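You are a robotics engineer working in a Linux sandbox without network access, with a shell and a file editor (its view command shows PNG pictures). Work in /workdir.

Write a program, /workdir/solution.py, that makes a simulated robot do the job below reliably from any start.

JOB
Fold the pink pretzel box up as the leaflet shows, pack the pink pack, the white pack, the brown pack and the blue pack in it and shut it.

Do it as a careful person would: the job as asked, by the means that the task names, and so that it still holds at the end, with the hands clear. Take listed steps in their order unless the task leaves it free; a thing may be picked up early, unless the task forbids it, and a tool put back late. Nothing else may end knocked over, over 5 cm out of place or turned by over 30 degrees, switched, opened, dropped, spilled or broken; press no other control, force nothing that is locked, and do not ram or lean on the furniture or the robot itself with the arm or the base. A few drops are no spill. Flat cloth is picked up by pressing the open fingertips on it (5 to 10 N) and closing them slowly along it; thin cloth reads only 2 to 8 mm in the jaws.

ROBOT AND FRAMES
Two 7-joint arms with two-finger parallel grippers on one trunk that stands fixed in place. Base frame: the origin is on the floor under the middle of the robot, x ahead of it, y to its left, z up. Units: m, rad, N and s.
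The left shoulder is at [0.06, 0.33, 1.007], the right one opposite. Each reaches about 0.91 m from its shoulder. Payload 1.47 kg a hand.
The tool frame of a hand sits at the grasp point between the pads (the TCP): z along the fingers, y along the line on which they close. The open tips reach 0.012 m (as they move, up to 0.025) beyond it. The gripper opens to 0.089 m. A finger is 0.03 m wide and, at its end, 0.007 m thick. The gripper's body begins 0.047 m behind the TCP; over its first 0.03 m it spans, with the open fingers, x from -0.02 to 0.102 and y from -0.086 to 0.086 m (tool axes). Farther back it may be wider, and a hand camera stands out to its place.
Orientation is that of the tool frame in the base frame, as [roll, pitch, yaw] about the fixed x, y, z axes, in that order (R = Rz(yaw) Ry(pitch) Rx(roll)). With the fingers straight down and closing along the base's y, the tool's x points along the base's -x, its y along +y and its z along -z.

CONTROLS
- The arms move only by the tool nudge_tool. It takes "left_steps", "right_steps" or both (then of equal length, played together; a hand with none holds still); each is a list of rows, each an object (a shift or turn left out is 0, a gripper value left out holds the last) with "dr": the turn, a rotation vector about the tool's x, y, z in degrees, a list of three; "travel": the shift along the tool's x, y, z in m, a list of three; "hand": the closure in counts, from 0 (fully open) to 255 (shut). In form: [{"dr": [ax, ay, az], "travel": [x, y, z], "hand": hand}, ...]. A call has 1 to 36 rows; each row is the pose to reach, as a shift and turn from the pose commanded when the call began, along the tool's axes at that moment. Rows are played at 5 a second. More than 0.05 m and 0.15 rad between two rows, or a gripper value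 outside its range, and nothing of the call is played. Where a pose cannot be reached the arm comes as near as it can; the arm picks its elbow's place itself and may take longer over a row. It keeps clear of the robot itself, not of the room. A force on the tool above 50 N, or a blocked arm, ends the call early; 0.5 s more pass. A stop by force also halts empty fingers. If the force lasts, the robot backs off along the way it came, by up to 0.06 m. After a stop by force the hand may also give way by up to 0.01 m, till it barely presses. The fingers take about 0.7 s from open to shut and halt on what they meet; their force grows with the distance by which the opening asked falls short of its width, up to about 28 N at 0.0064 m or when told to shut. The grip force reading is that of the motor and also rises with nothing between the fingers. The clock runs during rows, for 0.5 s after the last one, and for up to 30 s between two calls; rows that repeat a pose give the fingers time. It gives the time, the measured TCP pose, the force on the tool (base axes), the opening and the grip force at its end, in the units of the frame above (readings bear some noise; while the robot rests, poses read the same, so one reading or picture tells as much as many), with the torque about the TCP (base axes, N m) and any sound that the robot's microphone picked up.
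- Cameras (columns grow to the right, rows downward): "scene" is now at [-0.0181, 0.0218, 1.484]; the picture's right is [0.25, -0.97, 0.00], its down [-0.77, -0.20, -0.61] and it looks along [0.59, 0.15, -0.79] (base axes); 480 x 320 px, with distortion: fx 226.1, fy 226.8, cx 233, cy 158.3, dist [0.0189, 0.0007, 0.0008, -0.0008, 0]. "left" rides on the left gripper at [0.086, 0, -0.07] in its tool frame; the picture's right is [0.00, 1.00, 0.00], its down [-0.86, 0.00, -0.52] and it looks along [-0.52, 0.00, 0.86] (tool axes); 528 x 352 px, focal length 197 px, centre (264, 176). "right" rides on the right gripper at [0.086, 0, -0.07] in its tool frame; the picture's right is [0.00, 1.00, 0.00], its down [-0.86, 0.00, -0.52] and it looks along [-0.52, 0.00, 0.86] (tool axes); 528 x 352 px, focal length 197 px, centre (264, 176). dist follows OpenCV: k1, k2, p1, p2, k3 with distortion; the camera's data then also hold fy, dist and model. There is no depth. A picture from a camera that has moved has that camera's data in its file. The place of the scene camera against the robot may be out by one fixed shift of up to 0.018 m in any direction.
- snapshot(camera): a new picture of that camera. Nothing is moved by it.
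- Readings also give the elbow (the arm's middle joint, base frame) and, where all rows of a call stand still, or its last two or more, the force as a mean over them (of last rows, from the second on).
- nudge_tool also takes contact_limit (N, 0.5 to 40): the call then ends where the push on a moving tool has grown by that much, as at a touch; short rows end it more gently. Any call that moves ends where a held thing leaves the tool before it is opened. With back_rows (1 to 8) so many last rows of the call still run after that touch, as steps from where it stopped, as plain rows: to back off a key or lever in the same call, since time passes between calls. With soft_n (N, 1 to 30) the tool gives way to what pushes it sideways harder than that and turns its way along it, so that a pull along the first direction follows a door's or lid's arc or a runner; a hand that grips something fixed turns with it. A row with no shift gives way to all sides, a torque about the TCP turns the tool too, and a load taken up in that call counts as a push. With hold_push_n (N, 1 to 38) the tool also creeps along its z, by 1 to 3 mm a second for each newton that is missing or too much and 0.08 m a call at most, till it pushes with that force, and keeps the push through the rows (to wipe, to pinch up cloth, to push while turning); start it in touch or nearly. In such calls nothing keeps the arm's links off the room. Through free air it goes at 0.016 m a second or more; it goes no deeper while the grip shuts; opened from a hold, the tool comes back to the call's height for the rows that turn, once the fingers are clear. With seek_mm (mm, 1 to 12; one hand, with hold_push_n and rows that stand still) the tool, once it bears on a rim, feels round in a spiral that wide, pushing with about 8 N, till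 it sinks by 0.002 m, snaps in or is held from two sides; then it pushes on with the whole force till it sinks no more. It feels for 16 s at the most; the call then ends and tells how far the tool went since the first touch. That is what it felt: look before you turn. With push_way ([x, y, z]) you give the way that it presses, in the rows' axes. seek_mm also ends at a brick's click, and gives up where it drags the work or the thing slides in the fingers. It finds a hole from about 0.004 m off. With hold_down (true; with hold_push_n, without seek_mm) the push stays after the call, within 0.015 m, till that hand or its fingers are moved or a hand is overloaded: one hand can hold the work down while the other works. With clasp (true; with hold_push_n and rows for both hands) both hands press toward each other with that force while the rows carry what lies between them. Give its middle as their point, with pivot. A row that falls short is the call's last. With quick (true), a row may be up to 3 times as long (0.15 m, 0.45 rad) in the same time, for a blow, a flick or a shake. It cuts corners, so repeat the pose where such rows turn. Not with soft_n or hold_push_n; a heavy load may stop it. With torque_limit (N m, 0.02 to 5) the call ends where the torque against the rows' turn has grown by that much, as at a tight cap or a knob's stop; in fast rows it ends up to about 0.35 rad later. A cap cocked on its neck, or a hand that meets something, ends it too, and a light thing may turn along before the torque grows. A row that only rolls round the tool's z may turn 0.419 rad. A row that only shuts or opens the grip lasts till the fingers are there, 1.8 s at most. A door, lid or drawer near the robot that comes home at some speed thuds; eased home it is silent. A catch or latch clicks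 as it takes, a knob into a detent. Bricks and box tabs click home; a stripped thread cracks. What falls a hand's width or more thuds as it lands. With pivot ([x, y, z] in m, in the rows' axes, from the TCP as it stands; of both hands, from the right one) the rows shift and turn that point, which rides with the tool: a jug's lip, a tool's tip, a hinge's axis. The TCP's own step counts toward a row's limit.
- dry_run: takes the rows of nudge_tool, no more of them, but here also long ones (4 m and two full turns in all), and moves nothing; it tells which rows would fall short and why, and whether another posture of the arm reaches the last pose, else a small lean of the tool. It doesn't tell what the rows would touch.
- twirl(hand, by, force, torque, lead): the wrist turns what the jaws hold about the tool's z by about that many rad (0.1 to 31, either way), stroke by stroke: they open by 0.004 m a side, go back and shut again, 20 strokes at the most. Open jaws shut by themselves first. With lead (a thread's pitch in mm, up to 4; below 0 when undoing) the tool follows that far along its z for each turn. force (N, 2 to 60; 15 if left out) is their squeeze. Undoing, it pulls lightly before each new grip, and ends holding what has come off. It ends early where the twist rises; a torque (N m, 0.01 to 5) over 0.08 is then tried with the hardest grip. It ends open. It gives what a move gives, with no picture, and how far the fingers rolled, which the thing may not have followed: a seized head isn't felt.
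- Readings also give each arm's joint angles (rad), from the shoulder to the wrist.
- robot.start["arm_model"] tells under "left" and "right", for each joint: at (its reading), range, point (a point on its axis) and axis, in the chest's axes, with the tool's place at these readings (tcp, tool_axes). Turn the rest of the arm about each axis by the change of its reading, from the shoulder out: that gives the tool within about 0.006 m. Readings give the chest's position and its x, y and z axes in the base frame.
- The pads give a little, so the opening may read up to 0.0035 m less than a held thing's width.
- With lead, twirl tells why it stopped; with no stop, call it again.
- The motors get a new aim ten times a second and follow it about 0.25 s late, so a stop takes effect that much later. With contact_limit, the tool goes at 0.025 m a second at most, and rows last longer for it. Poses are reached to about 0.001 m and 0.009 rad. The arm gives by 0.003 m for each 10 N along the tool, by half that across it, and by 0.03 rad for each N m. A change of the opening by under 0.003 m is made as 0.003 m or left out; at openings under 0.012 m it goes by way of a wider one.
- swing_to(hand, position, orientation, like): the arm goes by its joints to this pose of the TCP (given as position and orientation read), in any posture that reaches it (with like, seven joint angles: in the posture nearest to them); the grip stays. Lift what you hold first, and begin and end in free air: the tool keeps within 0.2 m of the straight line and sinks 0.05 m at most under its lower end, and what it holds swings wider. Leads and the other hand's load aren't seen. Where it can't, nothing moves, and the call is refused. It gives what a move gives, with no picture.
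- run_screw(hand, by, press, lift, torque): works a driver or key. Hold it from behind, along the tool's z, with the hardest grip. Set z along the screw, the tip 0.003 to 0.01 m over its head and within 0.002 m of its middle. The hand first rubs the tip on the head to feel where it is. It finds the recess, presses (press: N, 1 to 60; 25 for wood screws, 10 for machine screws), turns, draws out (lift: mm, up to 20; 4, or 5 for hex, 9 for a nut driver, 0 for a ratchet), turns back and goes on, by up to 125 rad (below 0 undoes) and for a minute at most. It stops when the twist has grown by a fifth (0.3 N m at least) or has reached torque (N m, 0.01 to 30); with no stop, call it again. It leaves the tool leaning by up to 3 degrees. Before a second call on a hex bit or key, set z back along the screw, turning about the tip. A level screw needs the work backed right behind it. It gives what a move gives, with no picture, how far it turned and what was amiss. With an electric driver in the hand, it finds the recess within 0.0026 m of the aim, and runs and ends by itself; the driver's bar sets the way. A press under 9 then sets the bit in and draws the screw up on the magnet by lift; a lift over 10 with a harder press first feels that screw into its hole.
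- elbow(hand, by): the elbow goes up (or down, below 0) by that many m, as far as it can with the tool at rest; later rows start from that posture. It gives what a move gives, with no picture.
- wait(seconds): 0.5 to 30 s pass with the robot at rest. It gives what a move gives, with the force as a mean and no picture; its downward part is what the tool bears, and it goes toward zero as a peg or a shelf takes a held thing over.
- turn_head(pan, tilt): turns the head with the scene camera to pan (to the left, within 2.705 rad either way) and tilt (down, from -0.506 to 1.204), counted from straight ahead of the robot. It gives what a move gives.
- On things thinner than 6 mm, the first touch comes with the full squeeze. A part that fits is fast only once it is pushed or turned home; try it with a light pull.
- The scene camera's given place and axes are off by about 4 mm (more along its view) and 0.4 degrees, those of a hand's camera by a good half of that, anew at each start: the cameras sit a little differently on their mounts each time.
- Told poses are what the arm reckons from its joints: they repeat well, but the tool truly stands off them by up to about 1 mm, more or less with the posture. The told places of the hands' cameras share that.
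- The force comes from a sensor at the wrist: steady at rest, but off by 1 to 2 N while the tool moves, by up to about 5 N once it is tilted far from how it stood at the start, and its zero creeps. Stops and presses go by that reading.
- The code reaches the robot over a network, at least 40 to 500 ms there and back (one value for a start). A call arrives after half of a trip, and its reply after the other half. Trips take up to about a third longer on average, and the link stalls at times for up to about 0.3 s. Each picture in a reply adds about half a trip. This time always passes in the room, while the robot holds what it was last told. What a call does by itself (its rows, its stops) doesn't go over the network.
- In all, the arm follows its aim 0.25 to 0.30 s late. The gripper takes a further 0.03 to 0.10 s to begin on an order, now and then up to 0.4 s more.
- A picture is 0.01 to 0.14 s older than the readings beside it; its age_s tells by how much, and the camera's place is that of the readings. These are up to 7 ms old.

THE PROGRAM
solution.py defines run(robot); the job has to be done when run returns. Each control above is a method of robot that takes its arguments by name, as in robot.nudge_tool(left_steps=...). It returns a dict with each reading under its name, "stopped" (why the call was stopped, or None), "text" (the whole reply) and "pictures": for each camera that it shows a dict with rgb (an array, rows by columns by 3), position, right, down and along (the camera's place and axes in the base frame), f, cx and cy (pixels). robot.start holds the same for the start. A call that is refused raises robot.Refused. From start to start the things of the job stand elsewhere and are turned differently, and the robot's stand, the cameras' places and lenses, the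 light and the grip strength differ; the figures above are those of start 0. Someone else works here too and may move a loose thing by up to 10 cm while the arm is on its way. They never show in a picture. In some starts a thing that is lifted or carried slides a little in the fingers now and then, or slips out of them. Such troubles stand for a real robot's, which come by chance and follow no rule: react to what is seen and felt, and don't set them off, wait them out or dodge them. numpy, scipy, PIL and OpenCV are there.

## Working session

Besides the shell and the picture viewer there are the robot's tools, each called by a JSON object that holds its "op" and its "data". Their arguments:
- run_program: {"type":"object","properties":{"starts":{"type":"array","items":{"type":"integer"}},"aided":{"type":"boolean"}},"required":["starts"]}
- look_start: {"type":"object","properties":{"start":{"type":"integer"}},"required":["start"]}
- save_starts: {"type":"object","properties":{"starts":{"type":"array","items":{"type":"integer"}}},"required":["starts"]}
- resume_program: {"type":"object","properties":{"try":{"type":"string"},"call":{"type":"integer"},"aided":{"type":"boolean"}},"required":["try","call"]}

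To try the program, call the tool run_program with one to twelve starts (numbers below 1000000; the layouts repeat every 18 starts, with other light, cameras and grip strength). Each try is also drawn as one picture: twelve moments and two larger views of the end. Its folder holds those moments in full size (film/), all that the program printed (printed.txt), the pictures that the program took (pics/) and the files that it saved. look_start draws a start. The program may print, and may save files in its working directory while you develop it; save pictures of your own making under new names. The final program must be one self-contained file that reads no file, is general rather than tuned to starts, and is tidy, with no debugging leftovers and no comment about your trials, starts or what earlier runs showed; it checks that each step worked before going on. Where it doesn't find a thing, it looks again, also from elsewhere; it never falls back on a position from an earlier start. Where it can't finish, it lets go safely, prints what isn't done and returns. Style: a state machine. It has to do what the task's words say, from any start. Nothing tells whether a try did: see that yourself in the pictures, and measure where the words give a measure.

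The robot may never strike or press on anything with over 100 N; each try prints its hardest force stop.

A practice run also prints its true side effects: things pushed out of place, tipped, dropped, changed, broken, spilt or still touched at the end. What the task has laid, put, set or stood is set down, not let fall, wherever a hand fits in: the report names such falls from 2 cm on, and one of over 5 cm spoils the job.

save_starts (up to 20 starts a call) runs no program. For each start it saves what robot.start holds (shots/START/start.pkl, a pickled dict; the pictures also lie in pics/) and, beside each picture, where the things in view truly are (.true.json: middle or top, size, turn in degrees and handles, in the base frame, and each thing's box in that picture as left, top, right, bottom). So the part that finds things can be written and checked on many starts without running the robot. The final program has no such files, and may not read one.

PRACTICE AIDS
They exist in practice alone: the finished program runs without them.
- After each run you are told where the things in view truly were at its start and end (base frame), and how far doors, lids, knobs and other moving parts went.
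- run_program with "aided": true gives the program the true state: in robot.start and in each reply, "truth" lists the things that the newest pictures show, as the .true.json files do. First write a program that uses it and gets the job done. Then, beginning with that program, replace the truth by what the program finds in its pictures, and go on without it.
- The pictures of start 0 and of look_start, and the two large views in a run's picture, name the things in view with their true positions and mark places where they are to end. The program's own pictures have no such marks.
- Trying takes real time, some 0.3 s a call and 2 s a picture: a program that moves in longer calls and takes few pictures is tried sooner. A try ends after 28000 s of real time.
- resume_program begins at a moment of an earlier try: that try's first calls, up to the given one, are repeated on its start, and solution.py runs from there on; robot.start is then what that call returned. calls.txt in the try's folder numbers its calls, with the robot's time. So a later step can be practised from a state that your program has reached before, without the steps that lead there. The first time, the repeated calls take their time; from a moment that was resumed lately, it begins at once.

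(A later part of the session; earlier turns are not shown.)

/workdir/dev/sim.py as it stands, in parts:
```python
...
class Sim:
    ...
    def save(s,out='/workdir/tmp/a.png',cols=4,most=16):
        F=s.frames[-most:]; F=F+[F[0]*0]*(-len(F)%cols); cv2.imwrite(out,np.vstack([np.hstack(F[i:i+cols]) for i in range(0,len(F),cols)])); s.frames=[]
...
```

```bash
cd /workdir; cut -c1-170 runs/045_start10/log.txt | head -220
```

```text
STATE survey #0 t0
   #1 t4 l survey<g [ -0.4 140.  284.5] F[ 0.   0.2 -0.1] w88.8   
   #2 t6 l travel<survey [ -5.3 140.  296.1] F[-0.1  0.1  0.1] w0.0   
   #3 t10 r survey<g [  -0.  -379.9  285.2] F[-0.1  0.2  0.5] w88.8   
   #4 t11 r travel<survey [  -5.  -379.6  296.1] F[0.  0.1 0.3] w0.0   
  FIT [0, 1] [631 169 -25.8] (np.int64(224), np.int64(299)) err [2.1 1.1] 0.2  
   #7 t15 l calibrate<survey [-160.   122.8  199.6] F[-0.3 -0.  -0.1] w0.0   
   #9 t20 l calibrate<survey [-77.5 -47.5 200. ] F[-0.2  0.1  0.1] w0.0   
   #11 t23 l calibrate<survey [-304.3  165.8  239.8] F[-0.3  0.3 -0.1] w0.0   
   #12 t26 r calibrate<survey [ -27.4 -152.6  199.8] F[-0.1 -0.   0.3] w0.0   
  FIT [0, 1, 2, 3, 4] [628 169 -25.9] (np.int64(778), np.int64(802)) err [-0.8 -0.3] 0.1  
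  table 447.0 605.0 {'white': '[560 -132 0.0]', 'blue': '[677 -78 150.0]', 'pink': '[517 -25 100.0]', 'brown': '[777 -45 80.0]'} [ 0.7  1.5  2.9 -0.2  0.   0.1] [-1.7  0.
STATE clear #13 t26
   #14 t28 l clear<g [-340.7  180.4  239.5] F[-0.4 -0.1  0. ] w0.0   
   #15 t33 r pick_up<clear [ -14.9 -222.6  109.8] F[-0.2  0.   0.1] w0.0   
   #16 t34 r travel<pick_up [ -14.9 -222.4  105.9] F[-0.3 -0.1  0.2] w64.0   
  PACK 5 guess [517 -25 100.0] seen [518 -27 98.0] true [518 -25 97.0]
   #18 t36 r pick_up<clear [ -13.1 -224.    50.3] F[-0.2  0.   0.5] w64.0   
  PACK 6 guess [518 -27 98.0] seen [519 -27 96.0] true [518 -25 97.0]
   #20 t38 r take_pack<pick_up [ -13.  -224.    29.5] F[-0.   0.1  0.1] w64.0   
   #21 t40 r take_pack<pick_up [ -12.1 -223.4    9.6] F[-0.3 -0.   0. ] w64.0   
   #22 t41 r take_pack<pick_up [ -12.4 -223.6   12.7] F[-0.1  0.  -0.2] w52.4   
   #23 t42 r clear<g [ -12.1 -224.2   55. ] F[-0.  -0.2 -0.2] w52.4   
   #24 t44 r clear<g [  62.  -397.8   54.7] F[ 0.1 -0.3 -0.2] w52.4   
   #25 t45 r travel<clear [  61.3 -396.4   40. ] F[-0.4  0.  -0.2] w52.4   
   #26 t47 r set_pack_down<clear [  61.8 -396.8    9.9] F[ 0.2 -0.1 -0.2] w52.4   
   #27 t49 r set_pack_down<clear [  61.7 -396.9   38.8] F[ 0.3 -0.1  0.2] w57.6   
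   #28 t50 r travel<pick_up [  61.1 -396.8  110.1] F[ 0.2 -0.2 -0.3] w57.6   
   #29 t53 r pick_up<clear [  69.6 -301.2  110. ] F[ 0.4 -0.3  0.2] w57.6   
   #30 t54 r travel<pick_up [  69.8 -301.   109. ] F[ 0.3 -0.3  0.2] w63.6   
  PACK 7 guess [560 -132 0.0] seen [560 -132 -2.0] true [562 -132 -3.0]
   #32 t56 r pick_up<clear [  70.8 -299.1   50. ] F[0.4 0.1 0.6] w63.6   
  PACK 8 guess [560 -132 -2.0] seen [560 -132 -2.0] true [562 -132 -3.0]
   #34 t58 r take_pack<pick_up [  70.4 -299.8   29.7] F[ 0.2 -0.   0.2] w63.6   
   #35 t60 r take_pack<pick_up [  70.3 -299.8    9.6] F[-0.  -0.1 -0.2] w63.6   
   #36 t61 r take_pack<pick_up [  70.6 -299.7   12.5] F[-0.2 -0.1 -0.4] w52.4   
   #37 t62 r clear<g [  70.6 -299.8   54.8] F[-0.1 -0.2 -0.4] w52.4   
   #38 t65 r clear<g [ 104.3 -485.2   55.2] F[0. 0. 0.] w52.4   
   #39 t66 r travel<clear [ 105.2 -486.2   39.5] F[ 0.   0.  -0.2] w52.4   
   #40 t69 r set_pack_down<clear [ 105.5 -486.     9.7] F[ 0.  -0.1  0. ] w52.4   
   #41 t70 r set_pack_down<clear [ 104.5 -486.6   38.7] F[-0.1 -0.   0. ] w58.0   
   #42 t72 r travel<pick_up [ 105.  -486.2  109.4] F[-0.1 -0.2 -0.4] w58.0   
   #43 t74 r pick_up<clear [ 151.4 -200.   109.7] F[-0.1 -0.2  0.3] w58.0   
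   #44 t76 r travel<pick_up [ 151.4 -200.2  108.7] F[-0.1 -0.2  0.4] w64.0   
  PACK 9 guess [677 -78 -30.0] seen [679 -76 -32.0] true [679 -76 -33.0]
   #46 t78 r pick_up<clear [ 152.4 -196.6   51. ] F[ 0.1 -0.3  0.4] w64.0   
  PACK 10 guess [679 -76 -32.0] seen [679 -76 -32.0] true [679 -76 -33.0]
   #48 t80 r take_pack<pick_up [ 152.7 -197.9   29.4] F[-0.1 -0.4  0. ] w64.0   
   #49 t81 r take_pack<pick_up [ 152.6 -197.9    9.9] F[0.1 0.3 0.4] w64.0   
   #50 t83 r take_pack<pick_up [ 152.6 -197.7   12.9] F[0.1 0.2 0. ] w52.4   
   #51 t84 r clear<g [ 152.2 -197.7   54.9] F[-0.1  0.2 -0.2] w52.4   
   #52 t86 r clear<g [ 314.5 -541.4   54.9] F[ 0.2 -0.   0.1] w52.4   
   #53 t88 r travel<clear [ 314.8 -540.4   39.9] F[ 0.3  0.3 -0.2] w52.4   
   #54 t90 r set_pack_down<clear [ 314.8 -540.3   10. ] F[-0.3  0.1  0.4] w52.4   
   #55 t92 r set_pack_down<clear [ 314.4 -540.8   38.2] F[-0.1  0.   0.2] w58.4   
   #56 t93 r travel<pick_up [ 314.4 -540.7  109.7] F[-0.  -0.2  0.1] w58.4   
   #57 t95 r pick_up<clear [ 226.8 -126.4  112.2] F[-0.5 -0.4  0.2] w58.4   
   #58 t96 r travel<pick_up [ 227.1 -126.1  111.4] F[-0.2 -0.5  0.3] w64.3   
  PACK 11 guess [777 -45 80.0] seen [779 -46 84.0] true [778 -45 84.0]
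   #60 t98 r pick_up<clear [ 229.4 -127.2   51.4] F[-0.3 -0.3 -0.2] w64.3   
  PACK 12 guess [779 -46 84.0] seen [779 -46 84.0] true [778 -45 84.0]
   #62 t100 r take_pack<pick_up [ 229.7 -126.8   33.2] F[-0.1 -0.3  0.7] w64.3   
   #63 t102 r take_pack<pick_up [ 229.3 -127.    12.7] F[-0.  -0.2 -0.4] w64.3   
   #64 t104 r take_pack<pick_up [ 230.5 -128.    14.8] F[-0.1 -0.2 -0.7] w52.0   
   #65 t105 r clear<g [ 230.1 -127.5   54.3] F[-0.  -0.1 -0.6] w52.0   
   #66 t107 r clear<g [ 227.6 -578.6   55.7] F[ 0.1 -0.3 -0.8] w52.0   
   #67 t108 r travel<clear [ 227.3 -577.6   42.4] F[ 0.1 -0.2 -0.7] w52.0   
   #68 t110 r set_pack_down<clear [ 226.8 -577.9   26.7] F[-0.3 -0.3  0. ] w52.0  stopped in row 4 (right hand): the force on the tool changed by as much as was asked; th
SETBACK clear the pack came down on something
   #69 t112 r put_down<let_go [ 227.8 -577.8   26.3] F[-0.3 -0.   0.1] w52.0  stopped in row 2 (right hand): the force on the tool changed by as much as was asked; the  
   #70 t113 r open_up<let_go [ 226.9 -576.3   24.6] F[-0.2  0.1  0.2] w62.0   
   #71 t115 r withdraw<<lambda> [ 226.3 -576.9   52.1] F[-0.4 -0.1  0.2] w62.0   
   #72 t117 r withdraw<<lambda> [ 226.5 -577.3  149.5] F[-0.5 -0.   0. ] w62.0   
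   #73 t119 l withdraw<<lambda> [-340.7  180.8  265.4] F[-0.5  0.3  0.1] w0.0   
   #74 t120 l withdraw<<lambda> [-340.8  180.8  265.3] F[-0.5  0.1  0. ] w0.0   
STATE survey #74 t120
   #75 t121 l survey<g [-168.    52.8  285.3] F[-0.6  0.4  0.7] w0.0   
   #76 t123 r travel<survey [ 227.  -577.4  239.1] F[-0.1  0.   0.1] w62.0   
   #77 t127 r survey<g [  59.3 -414.4  284.9] F[-0.3  0.5  0.8] w62.0   
   #78 t128 r travel<survey [  58.  -415.2  288.3] F[-0.3  0.5  0.6] w0.0   
  FIT [13, 14] [628 169 -25.9] (np.int64(293), np.int64(301)) err [-1.  -0.1] 0.1  
  table 446.0 606.0 {'pink': '[511 -215 90.0]', 'white': '[511 -312 0.0]', 'blue': '[676 -452 0.0]', 'brown': '[581 -450 90.0]'} [ 0.7  1.5  2.9 -0.2  0.   0.1] [-1.7  0.
STATE clear #80 t128
STATE align #80 t128
   #81 t131 r align<g [  12.8 -548.2  240.1] F[-0.   0.3  0.2] w0.0   
   #82 t134 l align<g [ 10.1  59.5 189.9] F[-0.6  0.1 -0.1] w0.0   
   #83 t136 l travel<align [ 10.   59.6 178.1] F[-0.4  0.   0. ] w88.4   
  FIT [15] [628 169 -26.0] (np.int64(193), np.int64(193)) err [-0.6 -0.1] -0.0  
   #85 t138 l drag<align [  0.1  25.5 110.1] F[-0.6  0.3  0.1] w88.4   
   #86 t139 l travel<drag [ 0.7 25.  70.1] F[-0.3 -0.   0.1] w88.4   
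   #87 t143 l lower<drag [-0.2 24.7  5.8] F[-0.   0.1  0.2] w88.4   
   #88 t145 l press<drag [ 1.2 25.   1.7] F[-3.1 -0.4  7.6] w89.2   
   #89 t148 l drag<align [-74.9 -56.6   1.4] F[2.  1.9 6.2] w89.7   
   #90 t150 l withdraw<drag [-74.7 -56.7  24.8] F[0.  0.1 0.2] w88.4   
   #91 t152 l withdraw<drag [-75.2 -56.6 110.3] F[-0.4  0.1  0. ] w88.4   
   #92 t153 l align<g [-75.3 -55.7 190.4] F[ 0.1  0.2 -0.3] w88.4   
   #94 t155 l align<g [ 10.5  60.2 189.7] F[-0.1  0.3 -0.1] w88.4   
  FIT [17] [552 143 -20.5] (np.int64(189), np.int64(189)) err [-0.7 -0.2] 0.0  
   #96 t157 l drag<align [  0.2  24.8 109.9] F[0.  0.4 0.1] w88.4   
   #97 t158 l travel<drag [-0.  25.2 69.3] F[0.  0.2 0.6] w88.4   
   #98 t162 l lower<drag [-0.6 25.   5.4] F[ 0.2 -0.2 -0.7] w88.4   
   #99 t164 l press<drag [ 0.7 25.1  1.7] F[-2.9 -0.   8.3] w89.2   
   #100 t166 l drag<align [-12.4   6.7   1.5] F[2.5 1.6 5.7] w89.7   
   #101 t169 l withdraw<drag [-12.5   6.4  25.4] F[ 0.1 -0.1 -0.8] w88.4   
   #102 t170 l withdraw<drag [-13.    6.9 110.7] F[ 0.  -0.1 -0.5] w88.4   
   #103 t172 l align<g [-12.8   6.7 190.4] F[ 0.1  0.  -0.5] w88.4   
   #105 t173 l align<g [  9.7  60.1 190.1] F[-0.2  0.  -0.7] w88.4   
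  FIT [19] [538 132 -17.9] (np.int64(214), np.int64(214)) err [-0.6 -0.4] -0.1  
   #107 t175 l drag<align [ -0.2  25.  110.5] F[-0.4  0.1 -0.6] w88.4   
   #108 t177 l travel<drag [ 0.  24.9 69.5] F[-0.1 -0.  -0.5] w88.4   
   #109 t180 l lower<drag [-0.6 24.7  5.6] F[-0.1 -0.1 -0.3] w88.4   
   #110 t182 l press<drag [ 1.  24.8  1.6] F[-2.7  0.2  6.7] w89.2   
   #111 t185 l drag<align [-1.8 22.   1.6] F[1.7 1.2 6.2] w89.2   
   #112 t187 l withdraw<drag [-1.6 22.7 25.4] F[-0.  -0.2 -0.2] w88.4   
   #113 t188 l withdraw<drag [ -2.1  22.6 110.5] F[ 0.1 -0.1 -0.1] w88.4   
   #114 t190 l align<g [ -2.9  22.2 189.8] F[ 0.1  0.3 -0.2] w88.4   
   #116 t192 l align<g [ 10.6  59.5 189.9] F[ 0.4 -0.2 -0.3] w88.4   
  FIT [21] [536 131 -17.2] (np.int64(215), np.int64(215)) err [-1.  -0.1] -0.0  
   #118 t193 l drag<align [  0.4  24.5 110.2] F[-0.  -0.3  0.2] w88.4   
   #119 t195 l travel<drag [ 0.3 24.9 70.3] F[ 0.1 -0.1 -0.2] w88.4   
   #120 t198 l lower<drag [ 0.  25.   6.1] F[ 0.  -0.1  0.4] w88.4   
   #121 t201 l press<drag [ 0.4 25.3  1.8] F[-1.1  0.6  5.6] w89.2   
   #122 t203 l drag<align [-0.2 24.7  1.7] F[1.5 1.4 6.5] w89.2   
   #123 t205 l withdraw<drag [ 0.1 24.6 24.9] F[-0.2 -0.2  0.2] w88.4   
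   #124 t206 l withdraw<drag [ -0.4  24.7 110. ] F[ 0.1 -0.3 -0.4] w88.4   
   #125 t208 l align<g [ -0.4  24.8 190.5] F[-0.   0.4  0. ] w88.4   
   #127 t210 l align<g [  9.8  60.  189.8] F[-0.  -0.2  0.4] w88.4   
  FIT [23] [536 130 -17.0] (np.int64(186), np.int64(186)) err [-0.8 -0.1] 0.1  
   #129 t211 l drag<align [ -0.1  25.  110.2] F[-0.4 -0.   0.6] w88.4   
   #130 t213 l travel<drag [ 0.5 25.2 70.1] F[-0.2  0.1  0.2] w88.4   
   #131 t216 l lower<drag [ 0.4 25.2  6. ] F[ 0.2 -0.1  0. ] w88.4   
   #132 t219 l press<drag [ 0.3 24.9  1.5] F[-2.6  0.2  7.2] w89.2   
   #133 t221 l drag<align [-0.1 24.7  1.5] F[2.1 0.6 6.7] w89.2   
   #134 t223 l withdraw<drag [-0.2 24.9 26.5] F[-0.1 -0.2  0. ] w88.4   
   #135 t224 l withdraw<drag [ -0.3  25.1 109.8] F[ 0.2 -0.1  0. ] w88.4   
   #136 t226 l align<g [  0.2  25.  189.2] F[ 0.   0.  -0.2] w88.4   
   #138 t228 l align<g [  9.8  59.3 189.6] F[0.1 0.1 0.2] w88.4   
  FIT [25] [536 130 -16.9] (np.int64(185), np.int64(185)) err [-0.9  0.1] 0.0  
   #140 t229 l drag<align [  0.1  25.  109.7] F[-0.1 -0.1  0.1] w88.4   
   #141 t231 l travel<drag [-0.  24.6 69.6] F[ 0.2 -0.1  0.2] w88.4   
   #142 t234 l lower<drag [-0.4 24.6  5.9] F[-0.1 -0.1 -0.3] w88.4   
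   #143 t237 l press<drag [ 0.9 24.8  1.9] F[-1.3 -0.1  5.2] w89.2   
   #144 t239 l drag<align [ 0.3 24.9  1.8] F[1.  0.9 6.3] w89.2   
   #145 t241 l withdraw<drag [-0.1 24.9 24.7] F[-0.2  0.1 -0.3] w88.4   
   #146 t242 l withdraw<drag [ -0.3  25.1 110.2] F[-0.2  0.  -0.2] w88.4   
   #147 t244 l align<g [ -0.8  24.6 189.6] F[-0.3 -0.1  0. ] w88.4   
   #149 t246 l align<g [  9.9  60.4 189.9] F[-0.1  0.3  0. ] w88.4   
  FIT [27] [537 130 -16.8] (np.int64(184), np.int64(184)) err [-0.3  0. ] -0.1  
   #151 t248 l drag<align [  0.1  24.4 109.8] F[ 0.2 -0.  -0.2] w88.4   
   #152 t249 l travel<drag [ 0.6 25.2 70. ] F[-0.3  0.1 -0.1] w88.4   
   #153 t252 l lower<drag [-0.3 25.2  6.3] F[ 0.3 -0.1  0.1] w88.4   
   #154 t255 l press<drag [ 0.8 24.7  1.7] F[-1.9  0.4  7.1] w89.2   
   #155 t257 l drag<align [-1.3 24.5  1.7] F[2.7 0.5 6.1] w89.2   
   #156 t259 l withdraw<drag [-1.5 24.2 26.3] F[ 0.1 -0.3  0.3] w88.4   
   #157 t260 l withdraw<drag [ -1.8  24.1 110.1] F[0.1 0.  0.1] w88.4   
   #158 t262 l align<g [ -1.6  24.2 190.2] F[ 0.2 -0.1 -0.2] w88.4   
SETBACK align the box would not come to its station
   #160 t265 r withdraw<<lambda> [  15.4 -474.5  264.9] F[-0.7  0.4  0.3] w0.0   
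   #161 t266 r withdraw<<lambda> [  15.5 -474.5  265. ] F[-0.7  0.4  0.5] w0.0   
   #162 t268 l withdraw<<lambda> [  0.9  29.4 214.7] F[-0.  -0.2  0.2] w88.4   
   #163 t269 l withdraw<<lambda> [  0.9  29.4 214.6] F[-0.  -0.2  0. ] w88.4   
STATE survey #163 t269
   #164 t270 l travel<survey [  0.5  29.5 239.6] F[ 0.5 -0.4  0.1] w88.4   
   #165 t272 l survey<g [-81.  146.5 284.9] F[ 0.4 -0.4  0.3] w88.4   
   #166 t274 l travel<survey [-85.9 144.3 296.5] F[ 0.2 -0.3  0. ] w0.0   
   #167 t275 r survey<g [  79.3 -347.9  284.6] F[-0.5  0.7  0.8] w0.0   
  FIT [29, 30] [536 130 -16.6] (np.int64(345), np.int64(348)) err [-0.6 -0.2] -0.4  
  table 447.0 605.0 {'pink': '[510 -212 90.0]', 'white': '[512 -315 0.0]', 'blue': '[674 -452 0.0]', 'brown': '[582 -450 90.0]'} [ 0.7  1.5  2.9 -0.2  0.   0.1] [-1.7  0.
STATE clear #169 t275
STATE align #169 t275
   #170 t279 r align<g [   1.  -479.6  239.9] F[-0.3  0.5  0.6] w0.0   
   #171 t281 l align<g [  9.9  60.7 190.1] F[ 0.1 -0.3  0. ] w0.0   
   #172 t284 l travel<align [ 10.6  60.1 178.3] F[ 0.1 -0.3  0.1] w88.4   
  FIT [31] [536 130 -16.6] (np.int64(215), np.int64(215)) err [-1.  -0.1] -0.3  
   #174 t286 l drag<align [  0.3  24.6 110.5] F[ 0.3 -0.   0.3] w88.8   
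   #175 t288 l travel<drag [ 0.1 25.  69.9] F[ 0.  -0.1  0. ] w88.8   
   #176 t291 l lower<drag [-0.  24.9  5.8] F[ 0.2 -0.2  0.1] w88.4   
   #177 t294 l press<drag [ 0.9 24.8  1.7] F[-0.5 -0.4  5.1] w89.2   
   #178 t296 l drag<align [ 0.8 25.2  1.6] F[ 1.7 -0.1  6.8] w89.2   
   #179 t298 l withdraw<drag [ 0.3 25.  24.3] F[ 0.2 -0.3  0. ] w88.8   
   #180 t299 l withdraw<drag [  0.3  25.1 110.2] F[ 0.2 -0.   0.1] w88.4   
   #181 t301 l align<g [  0.6  24.9 190.3] F[ 0.1 -0.2  0.1] w88.4   
   #183 t303 l align<g [ 10.4  59.8 190. ] F[0.1 0.  0.1] w88.4   
  FIT [33] [537 130 -16.5] (np.int64(184), np.int64(184)) err [-0.5  0.1] -0.2  
   #185 t304 l drag<align [  0.7  25.  110.1] F[ 0.2 -0.2 -0.1] w88.4   
   #186 t306 l travel<drag [ 0.2 24.8 70. ] F[ 0.1 -0.2  0.5] w88.4   
   #187 t309 l lower<drag [ 0.  24.8  5.8] F[ 0.2  0.1 -0.3] w88.4   
   #188 t312 l press<drag [ 1.3 24.6  1.8] F[-1.9 -0.3  6.2] w89.2   
   #189 t314 l drag<align [ 0.7 25.4  1.7] F[2.3 0.3 5.5] w89.2   
   #190 t316 l withdraw<drag [ 0.6 25.7 25. ] F[ 0.2  0.1 -0.7] w88.8   
   #191 t317 l withdraw<drag [  0.5  25.1 109.7] F[-0.2  0.  -0.6] w88.4   
   #192 t319 l align<g [  0.7  25.2 190.1] F[ 0.   0.  -0.8] w88.4   
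   #194 t321 l align<g [ 10.8  59.9 190.2] F[ 0.1  0.  -0.5] w88.8   
  FIT [35] [538 129 -16.5] (np.int64(185), np.int64(185)) err [-0.5 -0.2] 0.0  
   #196 t322 l drag<align [  0.5  24.7 110.1] F[ 0.3  0.1 -0.3] w88.4   
   #197 t324 l travel<drag [ 0.4 24.7 69.5] F[-0.   0.1 -0.4] w88.4   
   #198 t327 l lower<drag [ 0.2 24.9  6.2] F[ 0.1 -0.3  0.1] w88.4   
   #199 t330 l press<drag [ 1.1 24.8  1.8] F[-2.9  0.2  7.2] w89.2   
   #200 t332 l drag<align [-0.9 25.1  1.9] F[ 1.5 -0.2  6.8] w89.2   
   #201 t334 l withdraw<drag [-0.9 25.  26.2] F[0.2 0.2 0. ] w88.8   
   #202 t335 l withdraw<drag [ -1.1  24.9 109.5] F[ 0.3  0.1 -0.5] w88.4   
   #203 t337 l align<g [ -0.5  24.9 189.9] F[ 0.5  0.1 -0.1] w88.4   
   #205 t339 l align<g [ 10.3  60.5 190. ] F[ 0.2 -0.  -0.1] w88.8   
  FIT [37] [537 129 -16.2] (np.int64(184), np.int64(184)) err [-0.9 -0.2] -0.2  
   #207 t340 l drag<align [  0.2  25.  110.1] F[-0.   0.1  0. ] w88.4   
   #208 t342 l travel<drag [ 0.4 25.  70.2] F[ 0.2 -0.2  0. ] w88.8   
   #209 t345 l lower<drag [-0.1 24.4  5.7] F[-0.1 -0.   0.1] w88.4   
   #210 t348 l press<drag [ 1.3 24.8  1.8] F[-1.   0.   6.5] w89.2   
   #211 t350 l drag<align [ 0.1 25.   1.8] F[1.2 0.3 6.4] w89.2   
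   #212 t352 l withdraw<drag [ 0.3 24.7 25.3] F[-0.1  0.1 -0.3] w88.8   
   #213 t353 l withdraw<drag [ -0.3  24.7 110.8] F[-0.1 -0.2 -0.1] w88.4   
   #214 t355 l align<g [ -0.1  25.  189.6] F[-0.2  0.  -0.3] w88.4   
   #216 t357 l align<g [ 10.2  60.1 189.9] F[-0.2  0.3 -0.1] w88.4   
  FIT [39] [537 129 -16.1] (np.int64(186), np.int64(186)) err [-0.9 -0.1] -0.1  
   #218 t358 l drag<align [  0.5  25.1 109.8] F[ 0.  -0.1 -0.5] w88.4   
   #219 t360 l travel<drag [-0.  24.8 70.1] F[-0.3 -0.1  0.1] w88.8   
   #220 t363 l lower<drag [ 0.5 25.1  6.1] F[-0.   0.1 -0.1] w88.4   
   #221 t366 l press<drag [ 0.7 25.   1.9] F[-3.   0.2  7.1] w89.2   
   #222 t368 l drag<align [ 0.1 24.9  2. ] F[2.6 0.7 5.9] w89.2   
   #223 t370 l withdraw<drag [ 0.2 24.8 26.3] F[ 0.2 -0.  -0.2] w88.8   
```

```bash
cd /workdir; cut -c1-170 runs/045_start6/log.txt | head -150
```

```text
STATE survey #0 t0
   #1 t4 l survey<g [ -0.  140.3 284.9] F[ 0.1  0.1 -0.1] w88.7   
   #2 t5 l travel<survey [ -5.4 140.1 296.5] F[0. 0. 0.] w0.0   
   #3 t9 r survey<g [  -0.5 -380.7  284.4] F[-0.2 -0.2  0.1] w88.7   
   #4 t11 r travel<survey [  -5.4 -380.   296. ] F[ 0.  -0.1 -0.3] w0.0   
  FIT [0, 1] [463 251 14.6] (np.int64(242), np.int64(296)) err [ 3.3 -1.2] -0.0  
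   #7 t14 l calibrate<survey [-28.9 208.  199.8] F[ 0.1 -0.7  0.5] w0.0   
   #9 t18 l calibrate<survey [-28.2  -2.6 199.9] F[ 0.1  0.1 -0.2] w0.0   
   #11 t20 l calibrate<survey [ 18.4 201.1 240.6] F[0.1 0.2 0.4] w0.0   
   #12 t23 r calibrate<survey [ -42.8 -185.6  200.2] F[ 0.2 -0.1 -0.3] w0.0   
  FIT [0, 1, 2, 3, 4] [461 251 14.9] (np.int64(741), np.int64(743)) err [ 1.4 -1. ] 0.3  
  table 301.0 603.0 {'white': '[388 -108 20.0]', 'pink': '[374 10 120.0]', 'blue': '[654 -30 10.0]', 'brown': '[484 -22 170.0]'} [ 0.3  0.9  6.3 -0.   0.2 -0.4] [-0.6  1.
STATE clear #13 t23
   #14 t25 l clear<g [  0.1 237.3 239.2] F[0.4 0.5 0.2] w0.0   
   #15 t30 r pick_up<clear [-145.4 -210.6  110.2] F[ 0.   0.  -0.4] w0.0   
   #16 t31 r travel<pick_up [-146.2 -210.6  105.4] F[-0.1 -0.1 -0.2] w63.9   
  PACK 5 guess [374 10 120.0] seen [372 11 120.0] true [372 11 -60.0]
   #18 t32 r pick_up<clear [-147.4 -208.3   50.1] F[0.  0.  0.2] w63.9   
  PACK 6 guess [372 11 120.0] seen None true [347 -26 -59.0]
SETBACK clear the pink pack is not where it was
   #20 t34 r withdraw<<lambda> [-146.8 -207.9   75.5] F[-0.1  0.  -0.3] w63.9   
   #21 t35 r withdraw<<lambda> [-147.3 -208.5  150. ] F[-0.1 -0.3 -0.1] w63.9   
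   #22 t37 l withdraw<<lambda> [  0.2 237.  264.3] F[ 0.2 -0.1  0. ] w0.0   
   #23 t38 l withdraw<<lambda> [  0.2 237.  264.1] F[ 0.4 -0.2  0. ] w0.0   
STATE survey #23 t38
   #24 t40 l survey<g [ 47.7  27.4 285.1] F[ 0.2 -0.1  0. ] w0.0   
   #25 t41 r travel<survey [-147.5 -208.7  239.4] F[-0.1 -0.2 -0.4] w63.9   
   #26 t44 r survey<g [ -85.2 -474.9  284.8] F[-0.2 -0.1 -0.3] w63.9   
   #27 t45 r travel<survey [ -86.8 -473.7  288.6] F[-0.1  0.   0.1] w0.0   
  FIT [7, 8] [460 250 14.8] (np.int64(291), np.int64(291)) err [ 1.2 -1.3] 0.3  
  table 301.0 603.0 {'white': '[388 -108 20.0]', 'blue': '[654 -30 10.0]', 'pink': '[348 -25 120.0]', 'brown': '[484 -22 170.0]'} [ 0.3  0.9  6.3 -0.   0.2 -0.4] [-0.6  1
STATE clear #29 t45
   #30 t48 l clear<g [  0.3 236.8 240.3] F[0.1 0.1 0.1] w0.0   
   #31 t51 r pick_up<clear [-179.3 -237.2  109.8] F[-0.1 -0.4 -0.1] w0.0   
   #32 t53 r travel<pick_up [-178.5 -237.2  105.6] F[0.1 0.1 0. ] w63.9   
  PACK 9 guess [348 -25 120.0] seen [346 -25 120.0] true [347 -26 -59.0]
   #34 t54 r pick_up<clear [-180.3 -236.7   50. ] F[ 0.1 -0.  -0.1] w63.9   
  PACK 10 guess [346 -25 120.0] seen [346 -25 120.0] true [347 -26 -59.0]
   #36 t55 r take_pack<pick_up [-180.7 -237.1   29.6] F[-0.1 -0.3 -0.1] w63.9   
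   #37 t57 r take_pack<pick_up [-180.7 -237.     9.5] F[ 0.   0.1 -0.1] w63.9   
   #38 t58 r take_pack<pick_up [-180.5 -236.8   13.2] F[-0.2  0.1 -0.6] w52.1   
   #39 t59 r clear<g [-181.1 -237.1   55.4] F[ 0.2 -0.1 -0.6] w52.1   
   #40 t61 r clear<g [-217.8 -412.1   54.8] F[ 0.3  0.3 -1.1] w52.1   
   #41 t63 r travel<clear [-218.7 -413.    40. ] F[ 0.2  0.3 -0.1] w52.1   
   #42 t65 r set_pack_down<clear [-218.2 -412.7   10.3] F[ 0.2 -0.1 -0.2] w52.1   
   #43 t66 r set_pack_down<clear [-218.7 -413.1   39. ] F[0.1 0.1 0. ] w58.0   
   #44 t67 r travel<pick_up [-218.7 -413.4  110.2] F[ 0.2 -0.1  0.1] w58.0   
   #45 t70 r pick_up<clear [-160.9 -327.2  110.4] F[-0.2 -0.3 -0.2] w58.0   
   #46 t71 r travel<pick_up [-161.  -327.2  108.4] F[ 0.3 -0.3 -0.3] w63.9   
  PACK 11 guess [388 -108 20.0] seen [388 -108 20.0] true [387 -109 19.0]
   #48 t72 r pick_up<clear [-161.9 -327.3   50.7] F[ 0.  -0.2  0.1] w63.9   
  PACK 12 guess [388 -108 20.0] seen [388 -108 20.0] true [387 -109 19.0]
   #50 t74 r take_pack<pick_up [-162.2 -327.4   30.1] F[ 0.3 -0.1 -0.1] w63.9   
   #51 t75 r take_pack<pick_up [-161.8 -327.    10.1] F[-0.4 -0.1  0. ] w63.9   
   #52 t76 r take_pack<pick_up [-162.  -326.9   12.9] F[-0.3 -0.1  0.2] w52.1   
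   #53 t77 r clear<g [-162.2 -327.1   55.6] F[-0.1 -0.3 -0.4] w52.1   
   #54 t80 r clear<g [-246.8 -658.2   55.5] F[-0.3 -0.1 -0.3] w52.1   
   #55 t82 r travel<clear [-246.7 -658.2   40.2] F[-0.4 -0.4  0.1] w52.1   
   #56 t84 r set_pack_down<clear [-247.4 -659.    10.4] F[ 0.1  0.1 -0.1] w52.1   
   #57 t85 r set_pack_down<clear [-247.8 -658.6   38.9] F[ 0.2  0.3 -0.2] w58.0   
   #58 t86 r travel<pick_up [-247.9 -659.2  110.3] F[ 0.1  0.2 -0.3] w58.0   
   #59 t89 r pick_up<clear [ -47.3 -271.1  109.9] F[-0.   0.3 -0.3] w58.0   
   #60 t91 r travel<pick_up [ -47.1 -269.7  108.9] F[ 0.1  0.3 -0.2] w63.9   
  PACK 13 guess [484 -22 -10.0] seen [482 -22 -6.0] true [482 -25 -7.0]
   #62 t93 r pick_up<clear [ -48.1 -269.3   50.4] F[ 0.2 -0.1  0.2] w63.9   
  PACK 14 guess [482 -22 -6.0] seen [482 -24 -8.0] true [482 -25 -7.0]
   #64 t94 r take_pack<pick_up [ -49.4 -270.1   30.4] F[ 0.2  0.1 -0.1] w63.9   
   #65 t95 r take_pack<pick_up [ -49.9 -269.8    9.6] F[-0.   0.2  0. ] w63.9   
   #66 t96 r take_pack<pick_up [ -49.7 -269.8   13.3] F[-0.1  0.2  0. ] w52.1   
   #67 t98 r clear<g [ -50.1 -270.1   54.8] F[-0.3 -0.2 -0.8] w52.1   
   #68 t100 r clear<g [-154.9 -682.3   55. ] F[ 0.1 -0.1 -0.2] w52.1   
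   #69 t101 r travel<clear [-154.4 -682.6   40.5] F[-0.2  0.1  0. ] w52.1   
   #70 t104 r set_pack_down<clear [-156.1 -683.6    9.9] F[ 0.   0.  -0.3] w52.1   
   #71 t106 r set_pack_down<clear [-156.5 -683.    38.5] F[ 0.1 -0.1 -0.4] w58.0   
   #72 t107 r travel<pick_up [-155.8 -683.5  109.9] F[-0.1 -0.1 -0.2] w58.0   
   #73 t110 r pick_up<clear [ 115.1 -319.9  113.7] F[-0.4  0.6 -0.1] w58.0   
   #74 t111 r travel<pick_up [ 115.7 -320.6  112.6] F[-0.3 -0.2  0. ] w63.9   
  PACK 15 guess [654 -30 10.0] seen [654 -29 6.0] true [652 -30 186.0]
   #76 t112 r pick_up<clear [ 115.3 -319.1   53.6] F[-0.3  0.2  0.1] w63.9   
  PACK 16 guess [654 -29 6.0] seen [654 -29 6.0] true [652 -30 186.0]
   #78 t113 r take_pack<pick_up [ 115.3 -319.3   34.6] F[ 0.3 -0.1  0.5] w63.9   
   #79 t115 r take_pack<pick_up [ 115.2 -319.3   13.3] F[-0.8 -0.1 -0.2] w63.9   
   #80 t116 r take_pack<pick_up [ 113.6 -319.6   15.3] F[-0.4 -0.2 -0.2] w52.1   
   #81 t117 r clear<g [ 114.4 -319.4   54.1] F[-0.3  0.2 -1. ] w52.1   
SETBACK clear swing_to was refused: it found no way there; nothing moved
   #83 t120 r put_down<let_go [ 115.5 -319.3   12.3] F[-0.1 -0.5  2.2] w52.1   
   #84 t121 r open_up<let_go [ 116.8 -319.5    9.2] F[-0.4 -0.1 -0.1] w62.0   
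   #85 t123 r withdraw<<lambda> [ 115.3 -319.3   36.4] F[-0.4 -0.2 -0.7] w62.0   
   #86 t125 r withdraw<<lambda> [ 115.1 -318.9  149. ] F[-0.1  0.2 -0.4] w62.0   
   #87 t127 l withdraw<<lambda> [  1.4 236.5 264.6] F[ 0.2 -0.1  0.3] w0.0   
   #88 t128 l withdraw<<lambda> [  0.4 236.5 264.8] F[-0.2 -0.1  0.5] w0.0   
STATE survey #88 t128
   #89 t130 l survey<g [ 48.1  28.  285. ] F[ 0.3 -0.4  0.4] w0.0   
   #90 t131 r travel<survey [ 115.2 -319.   238.6] F[-0.4 -0.2 -0.4] w62.0   
   #91 t133 r survey<g [ -84.8 -474.4  285.5] F[-0.3 -0.1 -0.2] w62.0   
   #92 t134 r travel<survey [ -86.1 -474.5  288.6] F[-0.3 -0.1 -0.5] w0.0   
  FIT [17, 18] [461 250 14.9] (np.int64(294), np.int64(294)) err [ 1.4 -1.3] 0.3  
  table 301.0 603.0 {'white': '[391 -448 0.0]', 'pink': '[358 -202 90.0]', 'blue': '[651 -28 10.0]', 'brown': '[488 -448 0.0]'} [ 0.3  0.9  6.3 -0.   0.2 -0.4] [-0.6  1.2
STATE clear #94 t134
   #95 t137 l clear<g [  0.7 237.9 239.7] F[ 0.1 -0.   0.3] w0.0   
   #96 t139 r pick_up<clear [ 112.3 -316.8  113.8] F[-0.2 -0.3 -0.1] w0.0   
   #97 t141 r travel<pick_up [ 115.8 -317.3  110.4] F[-0.6 -0.2 -0.2] w63.9   
  PACK 19 guess [651 -28 10.0] seen [653 -28 6.0] true [652 -30 186.0]
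   #99 t142 r pick_up<clear [ 114.  -318.4   52.6] F[-0.6 -0.4 -0.2] w63.9   
  PACK 20 guess [653 -28 6.0] seen [653 -28 6.0] true [652 -30 186.0]
   #101 t144 r take_pack<pick_up [ 113.8 -318.6   33.6] F[-0.6 -0.2 -0.6] w63.9   
   #102 t145 r take_pack<pick_up [ 114.6 -318.5   13.7] F[ 0.  -0.2  0.5] w63.9   
   #103 t146 r take_pack<pick_up [ 112.4 -318.4   15.1] F[0.2 0.  0.3] w52.1   
   #104 t148 r clear<g [ 114.  -318.9   55. ] F[-0.3  0.1 -0.2] w52.1   
SETBACK clear swing_to was refused: it found no way there; nothing moved
Traceback (most recent call last):
  File "solution.py", line 259, in call
    reply = getattr(self.robot, control)(**arguments)
Refused: it found no way there; nothing moved

The above exception was the direct cause of the following exception:

Traceback (most recent call last):
  File "solution.py", line 1368, in g
    try: out = f(self)
               ~^^^^^^
  File "solution.py", line 1130, in clear
    self.right.travel(grip.pose(goal, 30, SQUEEZED), height=55)
    ~~~~~~~~~~~~~~~~~^^^^^^^^^^^^^^^^^^^^^^^^^^^^^^^^^^^^^^^^^^
  File "solution.py", line 237, in travel
    stopped = self.rig.call('swing_to', hand=self.hand, position=(tcp / 1000).tolist(),
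              ~~~~~~~~~~~~~^^^^^^^^^^^^^^^^^^^^^^^^^^^^^^^^^^^^^^^^^^^^^^^^^^^^^^^^^^^^
  File "solution.py", line 1333, in call
    r = _call(self, control, **a)
  File "solution.py", line 261, in call
    raise Setback(f'{control} was refused: {refusal}') from refusal
<run_path>.Setback: swing_to was refused: it found no way there; nothing moved

During handling of the above exception, another exception occurred:

Traceback (most recent call last):
  File "solution.py", line 1389, in run
    try: j.run()
         ~~~~~^^
  File "solution.py", line 932, in run
    state = state()
```

```bash
cd /workdir; ls runs/045_start10 runs/045_start10/film; cat runs/045_start10/printed.txt | tail -30; grep -n "" runs/045_start10/calls.txt | sed -n 60,72p | cut -c1-400
```

```text
runs/045_start10:
calls.txt
film
film.png
log.txt
pics
printed.txt
shots.pkl
solution.py
state_0_survey.pkl
state_13_clear.pkl
state_163_survey.pkl
state_169_align.pkl
state_169_clear.pkl
state_74_survey.pkl
state_80_align.pkl
state_80_clear.pkl

runs/045_start10/film:
00_0s.png
01_26s.png
02_49s.png
03_70s.png
04_92s.png
05_115s.png
06_136s.png
07_172s.png
08_216s.png
09_269s.png
10_335s.png
11_410s.png
SETBACK clear: the pack came down on something
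SETBACK align: the box would not come to its station
SETBACK  ~~~~~^^
  File "solution.py", line 932, in run
    state = state()
  File "solution.py", line 1369, in g
    except Setback as e: log('SETBACK', name, e); print('SETBACK', end=' '); FAILS.append(1); assert len(FAILS) <= MAX_FAILS, 'too many'; raise
                                                                                                     ^^^^^^^^^^^^^^^^^^^^^^^
AssertionError: too many

60:60 98.5 s nudge_tool
61:61 98.8 s snapshot
62:62 100.5 s nudge_tool
63:63 102.2 s nudge_tool
64:64 103.6 s nudge_tool
65:65 105.1 s nudge_tool
66:66 107.4 s swing_to
67:67 108.5 s nudge_tool
68:68 110.4 s nudge_tool
69:69 111.7 s nudge_tool
70:70 113.0 s nudge_tool
71:71 115.1 s nudge_tool
72:72 116.6 s nudge_tool
```

View /workdir/runs/045_start10/film.png

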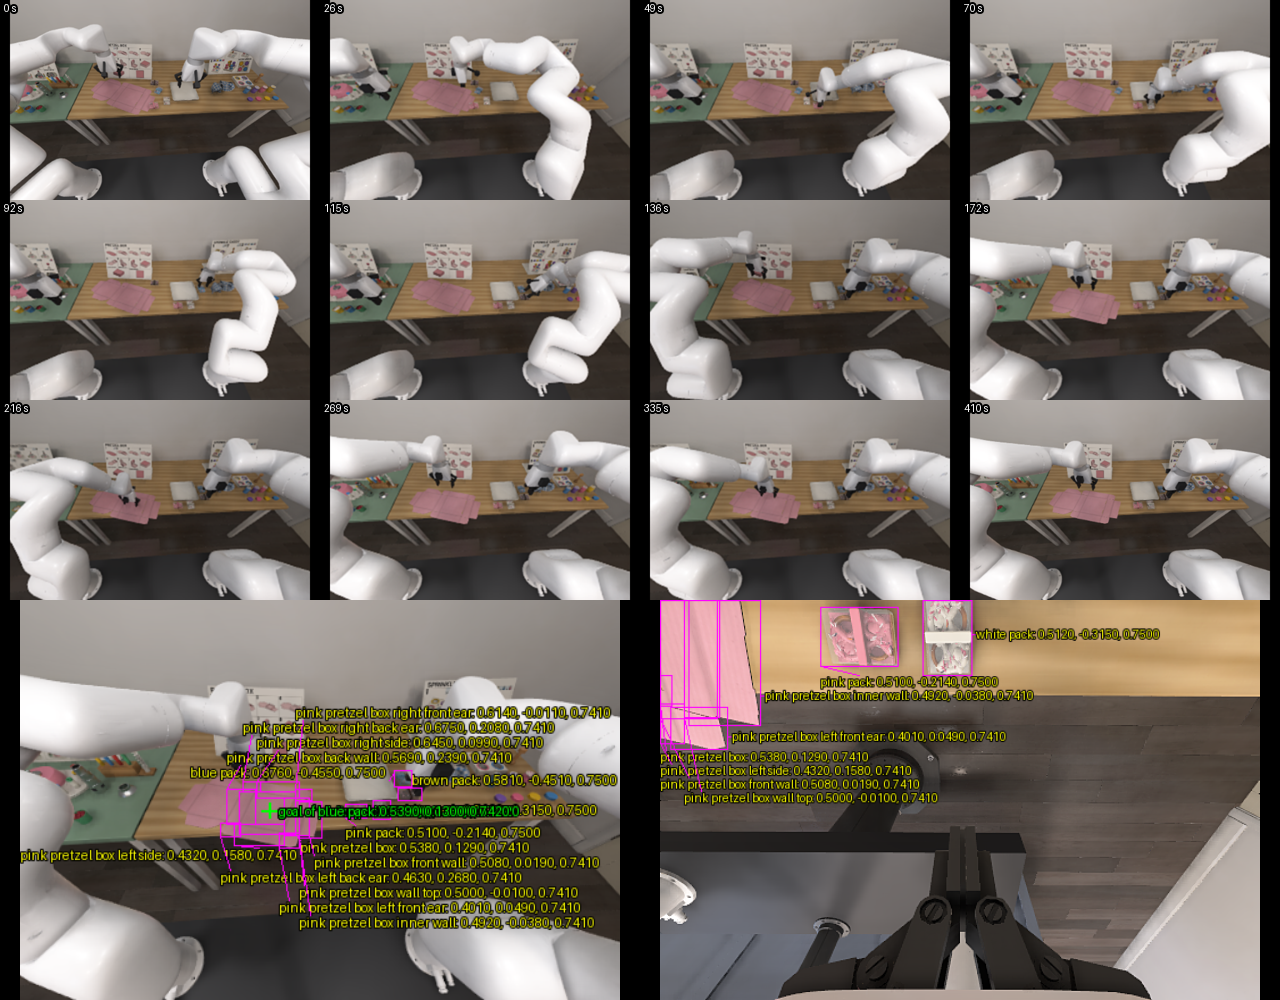

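```bash
cd /workdir; cat > solution.py <<'E'
import numpy as np
from PIL import Image
def run(robot):
    r = robot.snapshot(camera='right')
    Image.fromarray(np.asarray(r['pictures']['right']['rgb'],np.uint8)).resize((1056,704)).save('inhand.png')
    print(r['right_position'], r['right_orientation'])
    for t in r['truth']:
        if 'pack' in t['name'] or 'tray' in t['name']: print(t)
E
```

```text
(no output)
```

{"op": "resume_program", "data": {"try": "045_start10", "call": 67, "aided": true}}

```text
start 10: the program crashed; ended at 109 s after 1 calls; force stops 0; side effects: wb pack brown is still touched; picture: runs/046_start10/film.png
truly, at the start (base frame, m): pink pretzel box middle [0.629, 0.169, 0.741], turned -26.0 degrees; pink pack middle [0.518, -0.025, 0.752], turned 7.0 degrees; pink pretzel box inside top [0.629, 0.17, 0.742], turned -26.0 degrees; white pack middle [0.562, -0.132, 0.75], turned -93.0 degrees; brown pack middle [0.778, -0.045, 0.75], turned -6.0 degrees; blue pack middle [0.679, -0.076, 0.75], turned -123.0 degrees; pink pretzel box left side middle [0.529, 0.217, 0.741], turned to 0.0 degrees (shut 90.0, open 0.0); pink pretzel box left back ear middle [0.579, 0.319, 0.741], turned to 0.0 degrees (shut 90.0, open 0.0); pink pretzel box back wall middle [0.679, 0.271, 0.741], turned to -0.0 degrees (shut 90.0, open 0.0); pink pretzel box left front ear middle [0.479, 0.115, 0.741], turned to -0.0 degrees (shut 90.0, open 0.0); pink pretzel box front wall middle [0.578, 0.066, 0.741], turned to -0.0 degrees (shut 90.0, open 0.0); pink pretzel box right side middle [0.728, 0.12, 0.741], turned to -0.0 degrees (shut 90.0, open 0.0); pink pretzel box right back ear middle [0.777, 0.222, 0.741], turned to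 0.0 degrees (shut 90.0, open 0.0); pink pretzel box left lid wing middle [0.637, 0.419, 0.741], turned to 0.0 degrees (shut 90.0, open 0.0); pink pretzel box lid middle [0.727, 0.371, 0.741], turned to 0.0 degrees (shut 90.0, open 0.0); pink pretzel box wall top middle [0.566, 0.04, 0.741], turned to -0.0 degrees (shut 90.0, open 0.0)
truly, at the end (base frame, m): pink pretzel box middle [0.629, 0.169, 0.741], turned -26.0 degrees; pink pack middle [0.51, -0.214, 0.75], turned -1.0 degrees; pink pretzel box inside top [0.629, 0.17, 0.742], turned -26.0 degrees; white pack middle [0.512, -0.315, 0.75], turned -89.0 degrees; brown pack middle [0.58, -0.451, 0.782], turned -1.0 degrees; blue pack middle [0.676, -0.455, 0.75], turned -89.0 degrees; white tray middle [0.66, -0.29, 0.75], turned -90.0 degrees; pink pretzel box left back ear middle [0.579, 0.319, 0.741], turned to 0.0 degrees (shut 90.0, open 0.0); pink pretzel box left lid wing middle [0.637, 0.419, 0.741], turned to 0.0 degrees (shut 90.0, open 0.0); pink pretzel box left side middle [0.529, 0.217, 0.741], turned to -0.0 degrees (shut 90.0, open 0.0); green snack cup middle [0.535, 0.805, 0.759], turned -90.0 degrees; pink pretzel box lid middle [0.727, 0.371, 0.741], turned to 0.0 degrees (shut 90.0, open 0.0); pink pretzel box back wall middle [0.679, 0.271, 0.741], turned to -0.0 degrees (shut 90.0, open 0.0); small fountain tier middle [0.675, 0.72, 0.753], turned -90.0 degrees
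truly, parts that move: pink pretzel box left side turns from 90 (shut) to 0 (open) degrees: 0 at the start, 0 to 0 on the way, -0 at the end; pink pretzel box left back ear turns from 90 (shut) to 0 (open) degrees: 0 at the start, 0 to 0 on the way, 0 at the end; pink pretzel box back wall turns from 90 (shut) to 0 (open) degrees: -0 at the start, -0 to -0 on the way, -0 at the end; pink pretzel box left front ear turns from 90 (shut) to 0 (open) degrees: -0 at the start, -0 to -0 on the way, -0 at the end; pink pretzel box front wall turns from 90 (shut) to 0 (open) degrees: -0 at the start, -0 to -0 on the way, -0 at the end; pink pretzel box right side turns from 90 (shut) to 0 (open) degrees: -0 at the start, -0 to -0 on the way, -0 at the end; pink pretzel box right back ear turns from 90 (shut) to 0 (open) degrees: 0 at the start, 0 to 0 on the way, 0 at the end; pink pretzel box left lid wing turns from 90 (shut) to 0 (open) degrees: 0 at the start, 0 to 0 on the way, 0 at the end
Traceback (most recent call last):
  File "solution.py", line 6, in run
    print(r['right_position'], r['right_orientation'])
          ~^^^^^^^^^^^^^^^^^^
KeyError: 'right_position'
```

View /workdir/runs/046_start10/inhand.png

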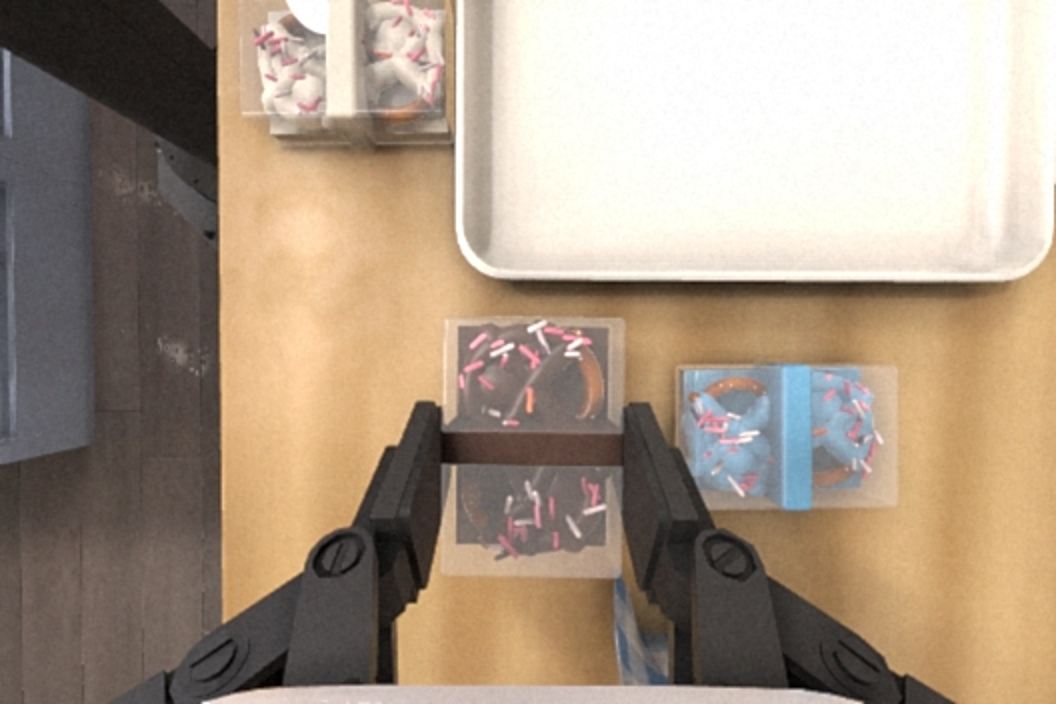

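```bash
cd /workdir; python3 - <<'E'
import pickle
S=pickle.load(open('runs/045_start10/shots.pkl','rb'))
for i in (12,14):
    for t in S[i]['truth']:
        if 'pack' in t['name'] or 'tray' in t['name']: print(i,t)
E
```

```text
12 {'name': 'pink pack', 'centre': [0.51, -0.214, 0.75], 'size': [0.052, 0.074, 0.021], 'yaw': -1.0, 'tilt': 0, 'foot_top_z': [0.74, 0.761]}
12 {'name': 'white pack', 'centre': [0.512, -0.315, 0.75], 'size': [0.052, 0.074, 0.021], 'yaw': -89.0, 'tilt': 0, 'foot_top_z': [0.74, 0.761]}
12 {'name': 'brown pack', 'centre': [0.778, -0.045, 0.75], 'size': [0.052, 0.074, 0.021], 'yaw': -6.0, 'tilt': 0, 'foot_top_z': [0.74, 0.761]}
12 {'name': 'blue pack', 'centre': [0.676, -0.455, 0.75], 'size': [0.052, 0.074, 0.021], 'yaw': -89.0, 'tilt': 0, 'foot_top_z': [0.74, 0.761]}
12 {'name': 'white tray', 'centre': [0.66, -0.29, 0.75], 'size': [0.215, 0.215, 0.02], 'yaw': -90.0, 'tilt': 0, 'foot_top_z': [0.74, 0.76]}
14 {'name': 'pink pack', 'centre': [0.51, -0.214, 0.75], 'size': [0.052, 0.074, 0.021], 'yaw': -1.0, 'tilt': 0, 'foot_top_z': [0.74, 0.761]}
14 {'name': 'white pack', 'centre': [0.512, -0.315, 0.75], 'size': [0.052, 0.074, 0.021], 'yaw': -89.0, 'tilt': 0, 'foot_top_z': [0.74, 0.761]}
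14 {'name': 'brown pack', 'centre': [0.581, -0.451, 0.75], 'size': [0.052, 0.074, 0.021], 'yaw': -2.0, 'tilt': 0, 'foot_top_z': [0.74, 0.761]}
14 {'name': 'blue pack', 'centre': [0.676, -0.455, 0.75], 'size': [0.052, 0.074, 0.021], 'yaw': -89.0, 'tilt': 0, 'foot_top_z': [0.74, 0.761]}
14 {'name': 'white tray', 'centre': [0.66, -0.29, 0.75], 'size': [0.215, 0.215, 0.02], 'yaw': -90.0, 'tilt': 0, 'foot_top_z': [0.74, 0.76]}
```

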